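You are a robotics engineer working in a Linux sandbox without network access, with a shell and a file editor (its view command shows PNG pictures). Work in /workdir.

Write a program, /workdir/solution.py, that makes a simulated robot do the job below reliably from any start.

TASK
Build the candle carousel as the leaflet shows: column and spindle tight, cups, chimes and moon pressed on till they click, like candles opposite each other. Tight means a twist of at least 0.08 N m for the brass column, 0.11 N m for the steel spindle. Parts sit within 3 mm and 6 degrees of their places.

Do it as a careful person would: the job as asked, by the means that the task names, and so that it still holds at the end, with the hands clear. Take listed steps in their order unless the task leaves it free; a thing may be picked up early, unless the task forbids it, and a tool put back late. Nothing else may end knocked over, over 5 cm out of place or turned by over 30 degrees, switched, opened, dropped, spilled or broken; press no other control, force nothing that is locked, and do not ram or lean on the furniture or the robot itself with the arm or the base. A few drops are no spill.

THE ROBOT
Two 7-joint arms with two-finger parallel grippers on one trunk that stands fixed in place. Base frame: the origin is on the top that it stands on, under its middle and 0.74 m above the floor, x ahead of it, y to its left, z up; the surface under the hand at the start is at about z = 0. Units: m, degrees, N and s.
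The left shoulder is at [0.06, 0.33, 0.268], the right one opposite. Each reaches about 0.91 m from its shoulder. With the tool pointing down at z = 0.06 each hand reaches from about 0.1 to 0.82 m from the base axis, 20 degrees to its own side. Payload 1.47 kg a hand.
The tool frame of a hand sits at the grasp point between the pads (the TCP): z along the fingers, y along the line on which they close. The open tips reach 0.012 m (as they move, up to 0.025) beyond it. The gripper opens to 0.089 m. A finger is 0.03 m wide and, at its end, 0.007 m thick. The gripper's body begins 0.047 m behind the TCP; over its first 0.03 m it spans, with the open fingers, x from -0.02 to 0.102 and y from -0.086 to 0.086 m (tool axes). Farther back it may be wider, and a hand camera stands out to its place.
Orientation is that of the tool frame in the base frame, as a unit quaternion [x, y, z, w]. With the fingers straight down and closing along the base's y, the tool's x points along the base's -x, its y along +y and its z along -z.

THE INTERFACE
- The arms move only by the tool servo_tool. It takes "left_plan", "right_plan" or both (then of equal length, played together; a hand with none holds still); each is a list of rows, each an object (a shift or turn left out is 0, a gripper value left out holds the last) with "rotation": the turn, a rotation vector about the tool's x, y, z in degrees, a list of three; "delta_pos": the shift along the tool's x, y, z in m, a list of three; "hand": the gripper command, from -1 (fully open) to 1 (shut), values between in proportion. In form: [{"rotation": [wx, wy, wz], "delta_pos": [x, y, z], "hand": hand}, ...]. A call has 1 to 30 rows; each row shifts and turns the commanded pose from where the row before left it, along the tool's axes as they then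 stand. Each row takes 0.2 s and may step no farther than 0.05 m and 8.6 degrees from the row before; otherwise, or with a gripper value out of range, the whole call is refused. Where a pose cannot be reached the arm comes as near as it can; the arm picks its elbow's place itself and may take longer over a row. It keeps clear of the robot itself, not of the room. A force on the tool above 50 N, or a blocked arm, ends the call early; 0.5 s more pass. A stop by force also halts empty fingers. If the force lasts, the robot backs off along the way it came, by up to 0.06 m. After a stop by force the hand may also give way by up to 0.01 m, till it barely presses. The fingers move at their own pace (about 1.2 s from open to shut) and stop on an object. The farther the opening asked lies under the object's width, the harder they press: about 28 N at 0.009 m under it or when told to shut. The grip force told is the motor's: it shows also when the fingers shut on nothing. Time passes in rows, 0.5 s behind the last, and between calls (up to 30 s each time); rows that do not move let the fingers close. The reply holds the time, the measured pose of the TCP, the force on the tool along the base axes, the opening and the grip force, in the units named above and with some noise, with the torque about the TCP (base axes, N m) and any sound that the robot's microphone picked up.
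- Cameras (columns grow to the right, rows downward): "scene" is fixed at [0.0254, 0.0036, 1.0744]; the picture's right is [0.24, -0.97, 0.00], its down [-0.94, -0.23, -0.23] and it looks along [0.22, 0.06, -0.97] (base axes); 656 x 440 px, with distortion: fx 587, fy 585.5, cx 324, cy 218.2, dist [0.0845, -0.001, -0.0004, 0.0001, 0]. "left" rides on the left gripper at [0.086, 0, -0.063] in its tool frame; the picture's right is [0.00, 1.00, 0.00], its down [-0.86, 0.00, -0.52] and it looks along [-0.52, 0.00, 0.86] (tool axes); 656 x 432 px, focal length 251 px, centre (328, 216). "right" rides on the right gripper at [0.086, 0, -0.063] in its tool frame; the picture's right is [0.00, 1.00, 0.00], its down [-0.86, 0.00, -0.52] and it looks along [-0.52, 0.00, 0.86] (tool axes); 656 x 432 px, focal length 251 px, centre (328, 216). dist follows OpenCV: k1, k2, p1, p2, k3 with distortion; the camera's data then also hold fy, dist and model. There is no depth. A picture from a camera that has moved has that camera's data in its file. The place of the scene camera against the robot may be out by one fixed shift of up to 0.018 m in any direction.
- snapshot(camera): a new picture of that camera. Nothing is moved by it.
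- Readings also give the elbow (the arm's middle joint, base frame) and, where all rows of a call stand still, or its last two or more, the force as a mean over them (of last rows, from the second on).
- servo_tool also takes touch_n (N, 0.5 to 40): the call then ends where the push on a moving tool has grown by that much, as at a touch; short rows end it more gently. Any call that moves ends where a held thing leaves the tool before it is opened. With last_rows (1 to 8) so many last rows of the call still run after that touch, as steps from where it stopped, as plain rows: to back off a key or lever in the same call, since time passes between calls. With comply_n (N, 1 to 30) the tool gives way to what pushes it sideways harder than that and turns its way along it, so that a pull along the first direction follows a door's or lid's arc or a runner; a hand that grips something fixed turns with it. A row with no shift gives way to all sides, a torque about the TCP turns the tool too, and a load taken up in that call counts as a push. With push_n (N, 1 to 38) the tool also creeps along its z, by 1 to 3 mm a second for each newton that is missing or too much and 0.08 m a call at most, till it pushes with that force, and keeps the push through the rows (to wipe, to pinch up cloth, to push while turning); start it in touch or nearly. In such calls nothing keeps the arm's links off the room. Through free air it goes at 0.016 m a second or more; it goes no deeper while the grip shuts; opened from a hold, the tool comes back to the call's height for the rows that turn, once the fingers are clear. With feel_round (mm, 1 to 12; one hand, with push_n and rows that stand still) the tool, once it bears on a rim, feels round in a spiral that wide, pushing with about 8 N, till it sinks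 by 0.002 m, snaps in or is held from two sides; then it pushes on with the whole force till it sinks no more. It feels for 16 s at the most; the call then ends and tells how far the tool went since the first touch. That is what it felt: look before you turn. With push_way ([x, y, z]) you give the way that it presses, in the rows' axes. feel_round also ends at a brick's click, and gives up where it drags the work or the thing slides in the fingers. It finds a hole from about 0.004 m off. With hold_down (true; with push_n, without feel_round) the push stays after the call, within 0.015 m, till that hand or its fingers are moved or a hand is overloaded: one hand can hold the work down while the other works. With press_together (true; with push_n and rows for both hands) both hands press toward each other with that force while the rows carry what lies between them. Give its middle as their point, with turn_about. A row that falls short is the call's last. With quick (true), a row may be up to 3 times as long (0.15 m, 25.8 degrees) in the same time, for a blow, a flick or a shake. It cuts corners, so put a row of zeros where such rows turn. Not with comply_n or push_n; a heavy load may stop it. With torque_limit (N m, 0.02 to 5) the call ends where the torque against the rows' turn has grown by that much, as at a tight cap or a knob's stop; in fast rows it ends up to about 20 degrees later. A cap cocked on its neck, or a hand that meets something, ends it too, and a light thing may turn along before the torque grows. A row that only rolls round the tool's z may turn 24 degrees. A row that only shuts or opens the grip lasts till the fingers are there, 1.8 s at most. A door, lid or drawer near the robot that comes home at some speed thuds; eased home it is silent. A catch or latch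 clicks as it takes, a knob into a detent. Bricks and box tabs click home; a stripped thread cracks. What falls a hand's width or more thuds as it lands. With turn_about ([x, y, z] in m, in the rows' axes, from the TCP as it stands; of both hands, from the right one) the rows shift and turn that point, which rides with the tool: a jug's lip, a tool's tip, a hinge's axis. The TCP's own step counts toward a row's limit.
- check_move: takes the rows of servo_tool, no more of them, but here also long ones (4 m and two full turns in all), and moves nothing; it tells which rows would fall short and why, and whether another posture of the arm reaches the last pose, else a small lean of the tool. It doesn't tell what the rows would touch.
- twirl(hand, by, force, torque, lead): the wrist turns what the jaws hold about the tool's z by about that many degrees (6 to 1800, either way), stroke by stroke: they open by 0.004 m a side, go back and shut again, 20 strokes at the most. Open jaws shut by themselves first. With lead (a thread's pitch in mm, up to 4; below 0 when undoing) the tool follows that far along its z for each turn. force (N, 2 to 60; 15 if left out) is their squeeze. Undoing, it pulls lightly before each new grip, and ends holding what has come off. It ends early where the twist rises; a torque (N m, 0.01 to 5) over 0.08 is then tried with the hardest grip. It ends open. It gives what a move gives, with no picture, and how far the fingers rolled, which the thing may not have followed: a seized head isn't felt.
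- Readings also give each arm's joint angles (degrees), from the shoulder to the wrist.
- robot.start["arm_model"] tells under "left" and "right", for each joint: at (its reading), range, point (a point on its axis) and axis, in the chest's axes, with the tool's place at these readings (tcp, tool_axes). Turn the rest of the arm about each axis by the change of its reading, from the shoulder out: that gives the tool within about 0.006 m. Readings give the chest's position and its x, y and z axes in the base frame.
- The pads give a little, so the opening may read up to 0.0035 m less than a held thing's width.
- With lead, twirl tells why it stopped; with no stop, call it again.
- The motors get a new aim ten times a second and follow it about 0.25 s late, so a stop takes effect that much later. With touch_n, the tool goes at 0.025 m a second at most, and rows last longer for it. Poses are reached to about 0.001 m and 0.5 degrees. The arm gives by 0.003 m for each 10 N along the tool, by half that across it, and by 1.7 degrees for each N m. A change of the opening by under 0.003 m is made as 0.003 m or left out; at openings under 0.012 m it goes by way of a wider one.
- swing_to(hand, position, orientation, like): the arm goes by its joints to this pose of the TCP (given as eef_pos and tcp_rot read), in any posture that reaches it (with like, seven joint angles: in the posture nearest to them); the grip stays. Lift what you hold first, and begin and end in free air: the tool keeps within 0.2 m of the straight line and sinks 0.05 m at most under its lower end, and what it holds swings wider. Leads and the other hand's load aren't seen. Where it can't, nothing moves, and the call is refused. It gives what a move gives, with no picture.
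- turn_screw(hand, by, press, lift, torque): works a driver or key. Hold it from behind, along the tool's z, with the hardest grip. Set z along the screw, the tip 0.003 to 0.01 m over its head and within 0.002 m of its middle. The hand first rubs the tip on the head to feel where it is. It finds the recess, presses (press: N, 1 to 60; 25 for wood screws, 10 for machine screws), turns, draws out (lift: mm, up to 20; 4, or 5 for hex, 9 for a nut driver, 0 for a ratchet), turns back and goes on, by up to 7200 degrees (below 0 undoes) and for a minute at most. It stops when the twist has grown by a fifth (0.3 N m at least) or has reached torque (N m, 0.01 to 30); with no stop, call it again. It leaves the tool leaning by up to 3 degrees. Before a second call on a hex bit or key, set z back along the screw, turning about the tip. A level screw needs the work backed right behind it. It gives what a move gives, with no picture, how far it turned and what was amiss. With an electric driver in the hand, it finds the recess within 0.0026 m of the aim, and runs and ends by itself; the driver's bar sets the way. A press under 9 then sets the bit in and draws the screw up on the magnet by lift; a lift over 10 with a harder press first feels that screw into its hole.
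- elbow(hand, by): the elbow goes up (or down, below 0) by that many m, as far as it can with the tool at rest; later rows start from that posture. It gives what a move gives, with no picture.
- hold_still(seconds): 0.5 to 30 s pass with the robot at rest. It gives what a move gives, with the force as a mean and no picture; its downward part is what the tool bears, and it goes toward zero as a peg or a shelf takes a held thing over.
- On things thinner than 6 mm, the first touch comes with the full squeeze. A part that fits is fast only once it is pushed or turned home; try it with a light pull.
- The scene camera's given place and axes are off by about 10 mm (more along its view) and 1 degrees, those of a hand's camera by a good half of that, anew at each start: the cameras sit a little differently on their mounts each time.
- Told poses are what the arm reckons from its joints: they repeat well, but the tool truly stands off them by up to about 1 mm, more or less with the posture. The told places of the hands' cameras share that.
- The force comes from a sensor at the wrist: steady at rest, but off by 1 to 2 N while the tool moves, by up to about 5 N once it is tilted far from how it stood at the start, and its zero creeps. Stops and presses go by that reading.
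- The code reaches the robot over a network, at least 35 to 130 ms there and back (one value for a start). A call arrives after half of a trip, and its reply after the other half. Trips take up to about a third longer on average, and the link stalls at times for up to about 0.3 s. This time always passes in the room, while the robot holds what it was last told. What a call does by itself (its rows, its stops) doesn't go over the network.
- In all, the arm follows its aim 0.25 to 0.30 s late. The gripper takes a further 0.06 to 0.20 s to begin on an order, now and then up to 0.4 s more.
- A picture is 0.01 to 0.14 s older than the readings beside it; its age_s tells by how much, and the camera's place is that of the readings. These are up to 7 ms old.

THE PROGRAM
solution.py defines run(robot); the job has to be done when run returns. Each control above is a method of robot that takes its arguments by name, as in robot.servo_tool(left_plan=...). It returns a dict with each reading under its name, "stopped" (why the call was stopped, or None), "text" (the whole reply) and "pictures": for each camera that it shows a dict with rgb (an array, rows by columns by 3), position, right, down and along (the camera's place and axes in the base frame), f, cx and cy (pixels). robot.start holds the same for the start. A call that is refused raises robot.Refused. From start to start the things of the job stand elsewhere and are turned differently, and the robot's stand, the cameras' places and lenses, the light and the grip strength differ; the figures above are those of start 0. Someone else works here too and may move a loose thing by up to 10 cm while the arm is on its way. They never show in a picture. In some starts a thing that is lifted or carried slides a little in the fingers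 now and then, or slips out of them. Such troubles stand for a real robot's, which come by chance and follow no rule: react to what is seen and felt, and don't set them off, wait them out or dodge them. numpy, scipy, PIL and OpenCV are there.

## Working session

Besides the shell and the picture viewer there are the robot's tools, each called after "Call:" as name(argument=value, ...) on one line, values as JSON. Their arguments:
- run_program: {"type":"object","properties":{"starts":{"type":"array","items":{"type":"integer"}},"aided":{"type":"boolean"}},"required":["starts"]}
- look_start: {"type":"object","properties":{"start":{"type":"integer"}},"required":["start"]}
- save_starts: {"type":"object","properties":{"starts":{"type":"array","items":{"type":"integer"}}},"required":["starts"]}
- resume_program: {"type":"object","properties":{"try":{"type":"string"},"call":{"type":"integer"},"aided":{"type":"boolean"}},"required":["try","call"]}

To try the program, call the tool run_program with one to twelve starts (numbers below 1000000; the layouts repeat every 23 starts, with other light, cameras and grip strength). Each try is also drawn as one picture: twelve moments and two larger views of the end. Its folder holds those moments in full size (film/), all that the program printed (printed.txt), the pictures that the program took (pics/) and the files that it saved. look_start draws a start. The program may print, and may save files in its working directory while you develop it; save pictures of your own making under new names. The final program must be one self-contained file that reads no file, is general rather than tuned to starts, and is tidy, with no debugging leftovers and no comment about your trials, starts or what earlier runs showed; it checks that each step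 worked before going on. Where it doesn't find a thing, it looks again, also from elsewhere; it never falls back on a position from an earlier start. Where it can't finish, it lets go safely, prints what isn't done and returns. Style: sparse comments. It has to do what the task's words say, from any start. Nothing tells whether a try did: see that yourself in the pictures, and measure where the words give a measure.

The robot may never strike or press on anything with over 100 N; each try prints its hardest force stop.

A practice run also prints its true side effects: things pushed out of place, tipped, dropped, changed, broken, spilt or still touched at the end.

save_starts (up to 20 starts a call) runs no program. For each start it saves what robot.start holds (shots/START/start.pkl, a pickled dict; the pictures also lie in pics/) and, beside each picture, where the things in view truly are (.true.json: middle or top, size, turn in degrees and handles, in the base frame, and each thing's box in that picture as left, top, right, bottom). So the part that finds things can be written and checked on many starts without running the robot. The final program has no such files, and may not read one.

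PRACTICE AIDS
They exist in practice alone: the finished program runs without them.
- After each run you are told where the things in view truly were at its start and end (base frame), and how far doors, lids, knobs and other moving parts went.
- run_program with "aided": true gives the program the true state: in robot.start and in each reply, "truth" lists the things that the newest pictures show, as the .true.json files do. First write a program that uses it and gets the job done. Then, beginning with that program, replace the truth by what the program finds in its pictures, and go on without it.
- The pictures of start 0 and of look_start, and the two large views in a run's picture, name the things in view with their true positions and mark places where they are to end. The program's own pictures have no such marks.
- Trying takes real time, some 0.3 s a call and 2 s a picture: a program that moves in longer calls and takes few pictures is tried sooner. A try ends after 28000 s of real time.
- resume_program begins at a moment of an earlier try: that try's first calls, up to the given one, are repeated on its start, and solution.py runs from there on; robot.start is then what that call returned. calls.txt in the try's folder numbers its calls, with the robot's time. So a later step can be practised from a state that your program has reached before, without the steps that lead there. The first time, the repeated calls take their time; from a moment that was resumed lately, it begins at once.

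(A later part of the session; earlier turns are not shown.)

```bash
cd /workdir && ls && wc -l dev/src/*.py dev/ex/*.py dev/*.py
```

```text
dev
pics
runs
shots
solution.py
start0
  113 dev/src/a_geo.py
  107 dev/src/b_shape.py
   82 dev/src/c_parts.py
  110 dev/src/d_kin.py
  155 dev/src/e_fit.py
  124 dev/src/f_space.py
  117 dev/src/g_hand.py
    9 dev/ex/e1.py
  129 dev/ex/h.py
   13 dev/ba0.py
   52 dev/ba1.py
   13 dev/ba2.py
    4 dev/build.py
  106 dev/dims.py
   35 dev/exlib.py
   19 dev/lib.py
   12 dev/sheet.py
   10 dev/show.py
   15 dev/t1.py
   23 dev/t2.py
   22 dev/t3.py
   17 dev/t_arm.py
   11 dev/t_kin.py
 1298 total
```

```bash
cd /workdir && cat dev/src/a_geo.py dev/src/b_shape.py dev/src/c_parts.py
```

```text
"""Builds the candle carousel with two arms, guided by the hand cameras."""
import functools
import itertools

import cv2
import numpy as np
from scipy.spatial import ConvexHull, cKDTree
from scipy.spatial.transform import Rotation

MM = 0.001
HANDS = ("left", "right")
OTHER = {"left": "right", "right": "left"}
EX, EY, EZ = np.eye(3)


# ---------------------------------------------------------------- geometry

def unit(v):
    v = np.asarray(v, float)
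    return v / np.maximum(np.linalg.norm(v, axis=-1, keepdims=True), 1e-12)


def norm(v):
    return np.linalg.norm(v, axis=-1)


def frame(rot=None, pos=(0, 0, 0)):
    T = np.eye(4)
    if rot is not None:
        T[:3, :3] = rot
    T[:3, 3] = pos
    return T


def shift(x=0.0, y=0.0, z=0.0):
    return frame(None, (x, y, z))


def turn(axis, degrees):
    return frame(Rotation.from_rotvec(unit(axis) * np.radians(degrees)).as_matrix())


def twist(v):
    return frame(Rotation.from_rotvec(v[3:6]).as_matrix(), v[:3])


def untwist(T):
    return np.r_[T[:3, 3], Rotation.from_matrix(T[:3, :3]).as_rotvec()]


def inv(T):
    return frame(T[:3, :3].T, -T[:3, :3].T @ T[:3, 3])


def apply(T, points):
    return np.asarray(points, float) @ T[:3, :3].T + T[:3, 3]


def moved(T, by):
    return shift(*by) @ T


def angle(a, b):
    return np.degrees(np.arccos(np.clip(np.sum(unit(a) * unit(b), -1), -1, 1)))


def apart(A, B):
    """Distance and angle between two poses."""
    v = untwist(inv(A) @ B)
    return norm(v[:3]), np.degrees(norm(v[3:]))


def yaw_of(T):
    return np.degrees(np.arctan2(T[1, 0] - T[0, 1], T[0, 0] + T[1, 1]))


def tilt_of(T):
    return angle(T[:3, 2], EZ)


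def upright(pos, yaw=0.0):
    return moved(turn(EZ, yaw), pos)


def aligning(a, b):
    """The smallest rotation that takes direction a to b."""
    axis = np.cross(a, b)
    if norm(axis) < 1e-9:
        axis = np.cross(a, [0.6, 0.48, 0.64])
    return turn(axis, angle(a, b))


def between(A, B, s):
    rot = Rotation.from_matrix(A[:3, :3].T @ B[:3, :3]).as_rotvec()
    return frame(A[:3, :3] @ Rotation.from_rotvec(rot * s).as_matrix(), A[:3, 3] + s * (B[:3, 3] - A[:3, 3]))


def steps(A, B, length, degrees):
    distance, turned = apart(A, B)
    n = int(max(1, np.ceil(distance / length - 1e-6), np.ceil(turned / degrees - 1e-6)))
    return [between(A, B, (i + 1) / n) for i in range(n)]


def cross_matrix(w):
    return np.array([[0, -w[2], w[1]], [w[2], 0, -w[0]], [-w[1], w[0], 0]])


DOWN = frame(np.diag([-1.0, 1.0, -1.0]))


def pointing(yaw, lean=0.0, roll=0.0):
    """Tool pointing down with its camera behind it as seen along yaw, leaning forward and sideways."""
    return turn(EZ, yaw) @ turn(EY, -lean) @ turn(EX, roll) @ DOWN


# ---------------------------------------------------------------- shapes (sizes in mm)

def circle(r, z, x=0.0, y=0.0, n=32):
    a = np.arange(n) * 2 * np.pi / n
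    return np.c_[x + r * np.cos(a), y + r * np.sin(a), np.full(n, z)]


def lathe(*profile, x=0.0, y=0.0, n=24):
    return np.vstack([circle(r, z, x, y, n) for r, z in profile])


def rod(r, z0, z1, **where):
    return lathe((r, z0), (r, z1), **where)


def block(xs, ys, zs):
    return np.array(list(itertools.product(xs, ys, zs)), float)


def square(half, z, x=0.0):
    return np.array([(x + half, half, z), (x - half, half, z), (x - half, -half, z), (x + half, -half, z)])


def along(a, b, spacing):
    n = max(1, round(norm(b - a) / spacing))
    return a + (np.arange(n)[:, None] + 0.5) / n * (b - a)


class Solid:
    """A union of convex pieces, each given by its corners."""

    def __init__(self, pieces, spacing=5.0):
        self.pieces = [np.asarray(p) * MM for p in pieces]
        self.hulls = [ConvexHull(p) for p in self.pieces]
        planes = [h.equations[np.unique(h.equations.round(5), axis=0, return_index=True)[1]] for h in self.hulls]
        self.planes, self.first = np.vstack(planes), np.cumsum([0] + [len(p) for p in planes[:-1]])
        self.corners = np.vstack(self.pieces)
        self.middle = (self.corners.min(0) + self.corners.max(0)) / 2
        self.radius = norm(self.corners - self.middle).max()
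        skin = np.vstack([self.corners] + [along(a, b, spacing * MM) for a, b, *_ in self.ridges()])
        self.skin = skin[np.unique(np.floor(skin / (spacing * MM)), axis=0, return_index=True)[1]]

    def ridges(self):
        """Ends of each edge, the normals of its two faces, and its piece."""
        for number, (points, hull) in enumerate(zip(self.pieces, self.hulls)):
            for i, (corners, beside) in enumerate(zip(hull.simplices, hull.neighbors)):
                for k, j in enumerate(beside):
                    n1, n2 = hull.equations[i, :3], hull.equations[j, :3]
                    if j > i and n1 @ n2 < 0.9998:
                        yield points[corners[k - 1]], points[corners[k - 2]], n1, n2, number

    def depth(self, points):
        """How far each point is outside of each piece."""
        return np.maximum.reduceat(points @ self.planes[:, :3].T + self.planes[:, 3], self.first, -1)

    def crossing(self, eye, points):
        """Where the lines from the eye (0) through the points (1) enter the solid; inf where they miss."""
        slope = ((points - eye) @ self.planes[:, :3].T).astype(np.float32)
        room = -(self.planes[:, :3] @ eye + self.planes[:, 3] + 0.1 * MM).astype(np.float32)
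        t = room / np.where(np.abs(slope) < 1e-9, np.float32(1e-9), slope)
        enter = np.maximum.reduceat(np.where(slope < 0, t, 0), self.first, 1)
        leave = np.minimum.reduceat(np.where(slope < 0, np.inf, t), self.first, 1)
        return np.where(enter < leave, enter, np.inf).min(1)


class Shape(Solid):
    """A solid with samples along every edge that can show in a picture.

    marks are (outline, face normal, tone): holes and painted lines, darker (-1) or brighter (+1) inside.
    """

    def __init__(self, pieces, marks=(), tone=0, spacing=1.3):
        super().__init__(pieces, 2.5 * spacing)
        rows = []
        for a, b, n1, n2, number in self.ridges():
            rest = unit(b - a), n1, n2, unit(n1 + n2), (n1 @ n2 < 0.5, tone, number)
            rows += [(p, *rest) for p in along(a, b, spacing * MM)]
        for outline, normal, mark_tone in marks:
            outline, normal = np.asarray(outline) * MM, np.asarray(normal, float)
            for a, b in zip(outline, np.roll(outline, -1, 0)):
                out = unit(np.cross(b - a, normal))
                out *= np.sign(out @ (a - outline.mean(0)))
                rows += [(p, unit(b - a), normal, normal, out, (2, mark_tone, -1)) for p in along(a, b, spacing * MM)]
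        rows = np.array(rows)
        mine = np.arange(len(pieces)) == rows[:, 5, 2:3]
        ways = rows[:, 4], rows[:, 2] - 0.9 * rows[:, 3], rows[:, 3] - 0.9 * rows[:, 2]
        buried = np.any([np.where(mine, 1, self.depth(rows[:, 0] + 0.15 * MM * w)).min(1) < 0 for w in ways], 0)
        rows = rows[np.where(rows[:, 5, 0] == 2, self.depth(rows[:, 0]).min(1) > -0.2 * MM, ~buried)]
        self.at, self.tangent, self.n1, self.n2, self.out = rows[:, :5].transpose(1, 0, 2).copy()
        self.crease, self.tone = rows[:, 5, 0], rows[:, 5, 1]

    def contour(self, eye, most=260):
        """The edge samples seen from the eye, and how surely each shows: 1 on the outer outline."""
        sight = eye - self.at
        f1, f2 = (sight * self.n1).sum(1) > 0, (sight * self.n2).sum(1) > 0
        index = np.flatnonzero((f1 != f2) | (f1 & (self.crease > 0)))
        index = index[np.linspace(0, len(index) - 1, min(len(index), most)).astype(int)]
        hit = self.crossing(eye, self.at[index] + 0.25 * MM * self.out[index] * (self.crease[index, None] < 2))
        index, hit = index[hit > 1], hit[hit > 1]
        rim = (f1 != f2)[index]
        clear = (rim & ((hit - 1) * norm(sight[index]) > 3 * MM)) | (self.crease[index] == 2)
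        return index, np.where(rim & np.isinf(hit), 1, np.where(clear, 0.6, 0.2))

    def tones(self, index, trust):
        return self.tone[index] * ((trust == 1) | (self.crease[index] == 2))


# ---------------------------------------------------------------- the parts and the gripper (sizes in mm)

def base_shape():
    pins = [rod(2.6, 13, 22.6, x=58 * np.cos(a), y=58 * np.sin(a), n=12) for a in np.radians([45, 135, 225, 315])]
    rings = [(circle(r, 14, n=64), EZ, tone) for r, tone in ((72.3, 1), (70, -1), (19.8, 1), (17.5, -1))]
    return Shape([lathe((77.8, 2.5), (77.8, 9.6), (72.5, 14), n=96), rod(2.9, 13, 24.6, n=12), *pins], rings, spacing=2)


def bar_shape():
    pins = [rod(2.4, 6, 17.7, x=x, n=10) for x in (-41, 41)]
    bore = [(circle(4, 13.5, n=16), EZ, 0), (circle(4, 0, n=16), -EZ, 0)]
    return Shape([block((-48.3, 48.3), (-5.6, 5.6), (0, 6.7)), rod(8.8, 0, 13.5), *pins], bore)


def hub_shape():
    turns = [turn(EZ, 72 * k) for k in range(5)]
    sockets = [apply(T, block((12.9, 24.9), (-6, 6), (5, 18.8))) for T in turns]
    mouths = [(apply(T, square(3.06, 18.8, 18.9)), EZ, 0) for T in turns]
    return Shape([rod(26.1, 3.7, 6.4, n=48), rod(9.2, 0, 21.2), rod(2.9, 20, 32.5, n=12), *sockets], mouths)


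def vane_shape():
    outline = ((12.5, 5.2), (52, 15), (60, 15.3), (67, 9.2), (71.1, 3))
    blade = [(x, side * half, z) for x, half in outline for side in (-1, 1) for z in (-0.6, 0.6)]
    return Shape([block((-2.8, 2.8), (-2.8, 2.8), (-14, 1)), block((-2.1, 14.1), (-2.9, 2.9), (0, 14)),
                  apply(shift(0, 0, 7.5) @ turn(EX, 24.7), blade)])


def moon_shape():
    outer, inner = np.radians(np.linspace(52, 310, 13)), np.radians(np.linspace(76.5, 285.5, 13))
    outer = np.c_[2.2 + 13.8 * np.cos(outer), 30.9 + 13.8 * np.sin(outer)]
    inner = np.c_[8.1 + 11.1 * np.cos(inner), 31 + 11.1 * np.sin(inner)]
    crescent = [[(x, y, z) for x, z in (*outer[k:k + 2], *inner[k:k + 2]) for y in (-1.73, 1.73)] for k in range(12)]
    return Shape([rod(6.83, 0, 15.6), *crescent], [(circle(3, 0, n=12), -EZ, 0)])


@functools.cache
def shape_of(kind):
    return {
        "base": base_shape, "bar": bar_shape, "hub": hub_shape, "vane": vane_shape, "moon": moon_shape,
        "column": lambda: Shape([rod(8.9, 0, 75), rod(3.8, 74, 87, n=16), lathe((2.8, 86), (2.8, 98), (1.8, 99), n=16)]),
        "spindle": lambda: Shape([lathe((8, 0), (8, 39.6), (1.9, 52)), rod(1.9, 51, 71, n=12)]),
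        "chime": lambda: Shape([lathe((16.6, 0), (16.6, 1), (15.8, 5), (12.9, 10.5), (6.85, 15.9), n=32),
                                lathe((6.15, 14), (6.15, 26.7), (5.15, 27.7))]),
        "cup": lambda: Shape([rod(8.5, 0, 12), rod(15.75, 11, 12.8, n=32), rod(9.9, 12, 27.3)],
                             [(circle(6.5, 27.3, n=24), EZ, 0)]),
        "candle": lambda: Shape([lathe((6.4, 0), (6.4, 93.7), (2.3, 99.3))], spacing=1.6),
        "finger": lambda: Shape([np.vstack([block((-15.1, 15.1), (0.15, 7), (-37, -1.3)),
                                            block((-13.9, 13.9), (0.15, 7), (-0.1,))]),
                                 block((-7.4, 7.4), (6, 13.7), (-37, -10.5))], tone=-1),
    }[kind]()


def knuckle_angle(opening):
    return np.arccos((opening / 2 - 0.009) / 0.055) - np.arctan2(42.04, 35.46)


def tip_of(opening):
    """How far the finger tips reach beyond the TCP."""
    a = knuckle_angle(opening)
    return 0.012 + 0.03546 * np.sin(a) + 0.04204 * (np.cos(a) - 1)


@functools.cache
def gripper_shape(millimetres):
    """Two pads, two backings, then the links and the body."""
    h, tip = millimetres / 2, tip_of(millimetres * MM) / MM
    knee = apply(turn(EX, np.degrees(knuckle_angle(millimetres * MM))), (0, 45, 18))[1:] + (35, -91)

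    def link(half, r, *joints):
        return np.vstack([circle(r, x, y, z, n=8)[:, [2, 0, 1]] for y, z in joints for x in (-half, half)])

    finger = [block((-15.2, 15.2), (h, h + 7), (tip - 40, tip)), block((-7.5, 7.5), (h + 6, h + 14), (tip - 42, tip - 10)),
              link(15, 8, (20, -76), (h + 11, tip - 46)), link(9, 9, (h + 11, tip - 46), (h + 26, tip - 61)),
              link(9, 9, (35, -91), knee, (h + 26, tip - 61))]
    body = [np.vstack([block((-22, 28), (-44, 44), (-47,)), block((-24, 30), (-53, 53), (-70,)),
                       lathe((38, -100), (38, -150), n=12), block((-24, 24), (-53, 53), (-120,))]),
            block((-58, -30), (-18, 18), (-128, -83)), block((76, 108), (-16, 16), (-104, -68)),
            np.vstack([block((30,), (-14, 14), (-132, -112)), block((95,), (-14, 14), (-108, -88))])]
    return Solid([p * (1, side, 1) for p in finger for side in (1, -1)] + body)
```

```bash
cd /workdir && cat dev/src/d_kin.py dev/src/e_fit.py
```

```text
# ---------------------------------------------------------------- the arms

# Balls round the links of the stretched-out arm, from its shoulder: link, x, y, z, radius.
ARM_BALLS = np.array([
    (0, 0, 0, -0.24, 0.052), (0, 0, 0, -0.2, 0.052), (0, 0, 0, -0.16, 0.052), (0, 0, 0, -0.12, 0.052),
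    (1, 0, 0, -0.08, 0.052), (1, 0, 0.01, -0.04, 0.054), (1, 0, 0, 0, 0.052), (1, 0, 0.04, 0, 0.052),
    (2, 0, 0.075, 0, 0.052), (2, 0, 0.075, 0.045, 0.048), (2, 0, 0.06, 0.085, 0.048), (2, 0, 0.02, 0.1, 0.05),
    (2, 0, 0, 0.125, 0.05), (2, 0, 0, 0.16, 0.05), (3, 0, 0, 0.2, 0.05), (3, 0.025, -0.005, 0.245, 0.052),
    (3, 0.0525, 0, 0.293, 0.05), (3, 0.0525, -0.04, 0.293, 0.05), (4, 0.0525, -0.075, 0.293, 0.05),
    (4, 0.025, -0.07, 0.33, 0.047), (4, 0, -0.045, 0.36, 0.047), (4, -0.025, -0.005, 0.38, 0.048),
    (4, -0.025, 0, 0.42, 0.047), (4, -0.025, 0, 0.46, 0.047), (5, -0.025, 0, 0.5, 0.046),
    (5, -0.025, -0.025, 0.53, 0.044), (5, -0.025, -0.06, 0.56, 0.038), (5, -0.025, -0.07, 0.6, 0.038),
    (5, -0.025, -0.06, 0.6355, 0.044), (5, -0.025, -0.02, 0.6355, 0.044), (6, -0.025, 0.025, 0.6355, 0.044),
    (6, -0.063, 0.01, 0.64, 0.044), (6, -0.101, 0, 0.635, 0.044), (6, -0.101, 0, 0.665, 0.044),
    (6, -0.101, 0, 0.695, 0.044), (6, -0.101, 0, 0.725, 0.044)])
BALL_LINK = ARM_BALLS[:, 0].astype(int)
BALL_RADIUS = ARM_BALLS[:, 4]


class Arm:
    """Kinematics of one arm; joint angles in degrees, batched along the first axis."""

    def __init__(self, model, chest):
        back, points, axes = chest, [], []
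        for point, axis, at in zip(np.array(model["point"]), unit(model["axis"]), model["at"]):
            points.append(apply(back, point))
            axes.append(back[:3, :3] @ axis)
            back = back @ shift(*point) @ turn(axis, -at) @ shift(*-point)
        self.tool = back @ frame(Rotation.from_matrix(np.array(model["tool_axes"]).T).as_matrix(), model["tcp"])
        self.points, self.axes = np.array(points), np.array(axes)
        self.spin = np.array([cross_matrix(w) for w in axes])
        self.spin2 = self.spin @ self.spin
        self.low, self.high = np.array(model["range"]).T
        self.shoulder = self.points[0]
        self.side = np.sign(self.axes[0, 2])
        self.centres = self.shoulder + ARM_BALLS[:, 1:4] * (1, self.side, 1)

    def links(self, q):
        a = np.radians(q)[:, :, None, None]
        joint = np.zeros((len(q), 7, 4, 4))
        joint[..., :3, :3] = np.eye(3) + np.sin(a) * self.spin + (1 - np.cos(a)) * self.spin2
        joint[..., :3, 3] = self.points - (joint[..., :3, :3] @ self.points[:, :, None])[..., 0]
        joint[..., 3, 3] = 1
        out = np.empty((len(q), 8, 4, 4))
        out[:, 0] = np.eye(4)
        for i in range(7):
            out[:, i + 1] = out[:, i] @ joint[:, i]
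        return out

    def pose(self, q):
        return self.links(np.atleast_2d(q))[:, 7] @ self.tool

    def balls(self, q):
        L = self.links(np.atleast_2d(q))[:, BALL_LINK]
        return (L[..., :3, :3] @ self.centres[:, :, None])[..., 0] + L[..., :3, 3]

    def solve(self, targets, q, rounds=30):
        """Joint angles near q that reach the targets, and which of them do."""
        q = np.array(q, float)
        for i in range(rounds + 1):
            L = self.links(q)
            T = L[:, 7] @ self.tool
            rot = Rotation.from_matrix(targets[..., :3, :3] @ T[:, :3, :3].transpose(0, 2, 1)).as_rotvec()
            miss = np.c_[targets[..., :3, 3] - T[:, :3, 3], 0.25 * rot]
            if i == rounds or norm(miss).max() < 2e-5:
                return q, norm(miss) < 3e-4
            w = (L[:, :7, :3, :3] @ self.axes[:, :, None])[..., 0]
            p = (L[:, :7, :3, :3] @ self.points[:, :, None])[..., 0] + L[:, :7, :3, 3]
            J = np.concatenate([np.cross(w, T[:, None, :3, 3] - p), 0.25 * w], 2)
            damping = (1e-5 + 0.02 * norm(miss))[:, None, None] * np.eye(6)
            step = np.degrees(J @ np.linalg.solve(J.transpose(0, 2, 1) @ J + damping, miss[..., None]))[..., 0]
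            q += step / np.maximum(1, np.abs(step).max(1, keepdims=True) / 25)

    def room(self, q):
        return np.minimum(q - self.low, self.high - q).min(-1)

    def awkwardness(self, q):
        tight = np.maximum(0, 25 - np.minimum(q - self.low, self.high - q))
        straight_wrist = np.maximum(0, 25 - np.abs(q[..., 5]))
        elbow = self.balls(q)[:, 16, 2]
        twisted = (q[..., 2] / 150) ** 2 + (q[..., 4] / 170) ** 2 + 0.5 * (q[..., 5] < 0)
        return ((tight ** 2).sum(-1) + straight_wrist ** 2) / 300 + 8 * np.maximum(0, 0.52 - elbow) + twisted

    def postures(self, target, near=None):
        """Different joint sets that reach the target, within the joints' ranges."""
        wrist = apply(target, (0, 0, -0.2)) - self.shoulder
        bearing = np.degrees(np.arctan2(wrist[1], wrist[0]))
        side = self.side
        seeds = np.array([(side * (bearing - swivel), -10, side * swivel, 125, roll, 60 if abs(roll) < 100 else -30, 0)
                          for swivel in (-60, -30, 0, 30, 60) for roll in (-150, -70, 0, 70, 150)], float)
        rot = Rotation.from_matrix(self.pose(seeds)[:, :3, :3].transpose(0, 2, 1) @ target[:3, :3]).as_quat()
        seeds[:, 6] = side * np.degrees(2 * np.arctan2(rot[:, 2], rot[:, 3]))
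        if near is not None:
            seeds = np.vstack([near, seeds])
        q, reached = self.solve(target, seeds)
        q = (q + 178) % 360 - 178
        q[:, 3] = (q[:, 3] + 90) % 360 - 90
        return q[reached & (self.room(q) > 4)]

    def follow(self, q, poses):
        """The postures passed on straight lines through the poses from each of q; NaN where that fails."""
        path, here = [q], poses[0]
        for pose in poses[1:]:
            for T in steps(here, pose, 0.04, 20):
                q, reached = self.solve(T, q, 8)
                path.append(np.where((reached & (self.room(q) > 4))[:, None], q, np.nan))
            here = pose
        return np.stack(path, 1)


# ---------------------------------------------------------------- pictures and edge fitting

def adjoint(T):
    R = T[:3, :3]
    return np.block([[R, cross_matrix(T[:3, 3]) @ R], [np.zeros((3, 3)), R]])


def spread(mm, degrees):
    return np.r_[np.broadcast_to(mm, 3) * MM, np.radians(np.broadcast_to(degrees, 3))]


class Pose:
    """An estimated pose: T is the estimate, sigma how far along its own axes it may be from where it began."""

    def __init__(self, T, sigma=None):
        self.T, self.first, self.sigma = T.copy(), T.copy(), sigma


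class Body(Pose):
    def __init__(self, shape, T, sigma=None):
        super().__init__(T, sigma)
        self.shape = shape


class View:
    """One picture; mount corrects the told place of the camera on its hand, error that of the hand."""

    def __init__(self, picture, mount, fingers=()):
        self.rgb = cv2.GaussianBlur(picture["rgb"].astype(np.float32), (0, 0), 0.6)
        axes = np.c_[picture["right"], picture["down"], picture["along"]]
        self.told = frame(Rotation.from_matrix(axes).as_matrix(), picture["position"])
        self.f, self.centre = picture["f"], np.array([picture["cx"], picture["cy"]]) - 0.5
        self.size = np.array(self.rgb.shape[1::-1])
        self.mount, self.error, self.fingers = mount, Pose(np.eye(4)), list(fingers)

    def camera(self, riding=False):
        return self.told @ self.mount.T if riding else self.told @ self.mount.T @ self.error.T

    def pixels(self, local):
        return local[..., :2] / np.maximum(local[..., 2:], 1e-3) * self.f + self.centre

    def project(self, points):
        return self.pixels(apply(inv(self.camera()), points))

    def within(self, uv, margin=3):
        return ((uv > margin) & (uv < self.size - 1 - margin)).all(-1)

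    def ground(self, uv, z):
        """Where the pixels' rays meet the level z."""
        C = self.camera()
        rays = np.c_[(np.atleast_2d(uv) - self.centre) / self.f, np.ones(np.size(uv) // 2)] @ C[:3, :3].T
        return C[:3, 3] + rays * (z - C[2, 3]) / np.minimum(rays[:, 2:], -1e-3)

    def sample(self, uv, image=None):
        uv = uv.astype(np.float32)
        return cv2.remap(self.rgb if image is None else image, uv[..., 0], uv[..., 1], cv2.INTER_LINEAR,
                         borderMode=cv2.BORDER_REPLICATE)

    def hidden(self, points, others):
        eye, hidden = self.camera()[:3, 3], np.zeros(len(points), bool)
        rays, reach = unit(points - eye), norm(points - eye)
        for other in others:
            to_middle = apply(other.T, other.shape.middle) - eye
            near = ~hidden & (norm(np.cross(rays, to_middle)) < other.shape.radius)
            near &= reach > norm(to_middle) - other.shape.radius
            if near.any():
                back = inv(other.T)
                hidden[near] = other.shape.crossing(apply(back, eye), apply(back, points[near])) < 0.995
        return hidden

    def contour(self, body, others=(), most=260):
        T = inv(self.camera()) @ body.T
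        if T[2, 3] + body.shape.radius < 0.02:
            return np.zeros(0, int), np.zeros(0)
        index, trust = body.shape.contour(inv(T)[:3, 3], most)
        local = apply(T, body.shape.at[index])
        seen = self.within(self.pixels(local)) & (local[:, 2] > 0.02)
        index, trust = index[seen], trust[seen]
        seen = ~self.hidden(apply(body.T, body.shape.at[index]), [o for o in [*self.fingers, *others] if o is not body])
        return index[seen], trust[seen]

    def lines(self, body, index):
        """The samples in the camera's frame, their pixels and the outward normals there."""
        T = inv(self.camera(body in self.fingers)) @ body.T
        local = apply(T, body.shape.at[index])
        uv = self.pixels(local)
        run = unit(self.pixels(local + 1e-4 * body.shape.tangent[index] @ T[:3, :3].T) - uv)
        out = self.pixels(local + 1e-4 * body.shape.out[index] @ T[:3, :3].T) - uv
        normal = run[:, ::-1] * (1, -1)
        return local, uv, normal * np.where((normal * out).sum(1, keepdims=True) < 0, -1, 1)

    def edges(self, uv, normal, reach, tone):
        """Offset and strength (0 to 1) of the likeliest edge across each sample."""
        steps = np.arange(-np.ceil(reach) - 1.5, np.ceil(reach) + 1.6, 0.5)
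        line = uv[:, None] + steps[:, None] * normal[:, None]
        side = normal[:, None, ::-1] * (1, -1)
        colour = (self.sample(line) + self.sample(line + side) + self.sample(line - side)) / 3
        change = colour[:, 2:] - colour[:, :-2]
        slope, level = norm(change), colour[:, 1:-1] + 25
        relative = change / level
        contrast = np.sqrt(relative.mean(2) ** 2 + 9 * relative.var(2))
        contrast[change.sum(2) * tone[:, None] > 0] = 0
        before, here, after = slope[:, :-2], slope[:, 1:-1], slope[:, 2:]
        offset = steps[2:-2] + 0.25 * np.clip((before - after) / np.minimum(before - 2 * here + after, -1e-6), -1, 1)
        strength = contrast[:, 1:-1] ** 2 / (contrast[:, 1:-1] ** 2 + 0.05 ** 2) * ((here >= before) & (here > after))
        merit = strength * (1 + 0.15 * np.log(contrast[:, 1:-1] + 1e-3)) * np.exp(-0.7 * (offset / reach) ** 2)
        best = np.arange(len(uv)), merit.argmax(1)
        return offset[best], strength[best]


def fit(sights, others=(), reaches=(6, 4, 3, 2, 1.5, 1.5), most=260):
    """Moves every pose with a sigma until the bodies' edges lie on those in the views; sights are (view, body)."""
    linked = [p for view, body in sights for p in (body, view.mount, view.error) if p.sigma is not None]
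    free = list(dict.fromkeys(linked))
    bodies = list(dict.fromkeys([*others, *(b for v, b in sights if b not in v.fingers)]))
    for reach in reaches:
        matches = []
        for view, body in sights:
            index, trust = view.contour(body, bodies, most)
            if len(index) > 5:
                _, uv, normal = view.lines(body, index)
                offset, strength = view.edges(uv, normal, reach, body.shape.tones(index, trust))
                weight = strength * trust * min(1, 60 / len(index))
                matches.append((view, body, index, uv + offset[:, None] * normal, normal, weight))
        for _ in range(2):
            H = np.diag(np.concatenate([p.sigma ** -2.0 for p in free]))
            g = H @ np.concatenate([untwist(inv(p.T) @ p.first) for p in free])
            for view, body, index, found, normal, weight in matches:
                riding = body in view.fingers
                T = inv(view.camera(riding)) @ body.T
                local = apply(T, body.shape.at[index])
                miss = ((found - view.pixels(local)) * normal).sum(1)
                a = view.f / local[:, 2:] * np.c_[normal, -(normal * local[:, :2]).sum(1) / local[:, 2]]
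                J, links = np.c_[a, np.cross(local, a)], np.zeros((6, len(g)))
                for pose, link in ((body, adjoint(T)), (view.mount, -np.eye(6)), (view.error, -np.eye(6) * (not riding))):
                    if pose.sigma is not None:
                        links[:, 6 * free.index(pose):6 * free.index(pose) + 6] = link
                w = weight / (0.35 * reach) ** 2 / (1 + (miss / (0.45 * reach)) ** 2)
                H += links.T @ (J.T * w) @ J @ links
                g += links.T @ (J.T * w) @ miss
            for pose, step in zip(free, np.linalg.solve(H, g).reshape(-1, 6)):
                pose.T = pose.T @ twist(step)


def agreement(view, body, others=(), tolerance=0.8):
    """How much of the body's outline lies on edges in the view (0 to 1), and how long it is in samples."""
    index, trust = view.contour(body, others)
    index, trust = index[trust > 0.5], trust[trust > 0.5]
    if len(index) < 6:
        return 0.0, 0
    _, uv, normal = view.lines(body, index)
    offset, strength = view.edges(uv, normal, 2 * tolerance, body.shape.tones(index, trust))
    return float(np.mean(strength * np.exp(-0.5 * (offset / tolerance) ** 2))), len(index)
```

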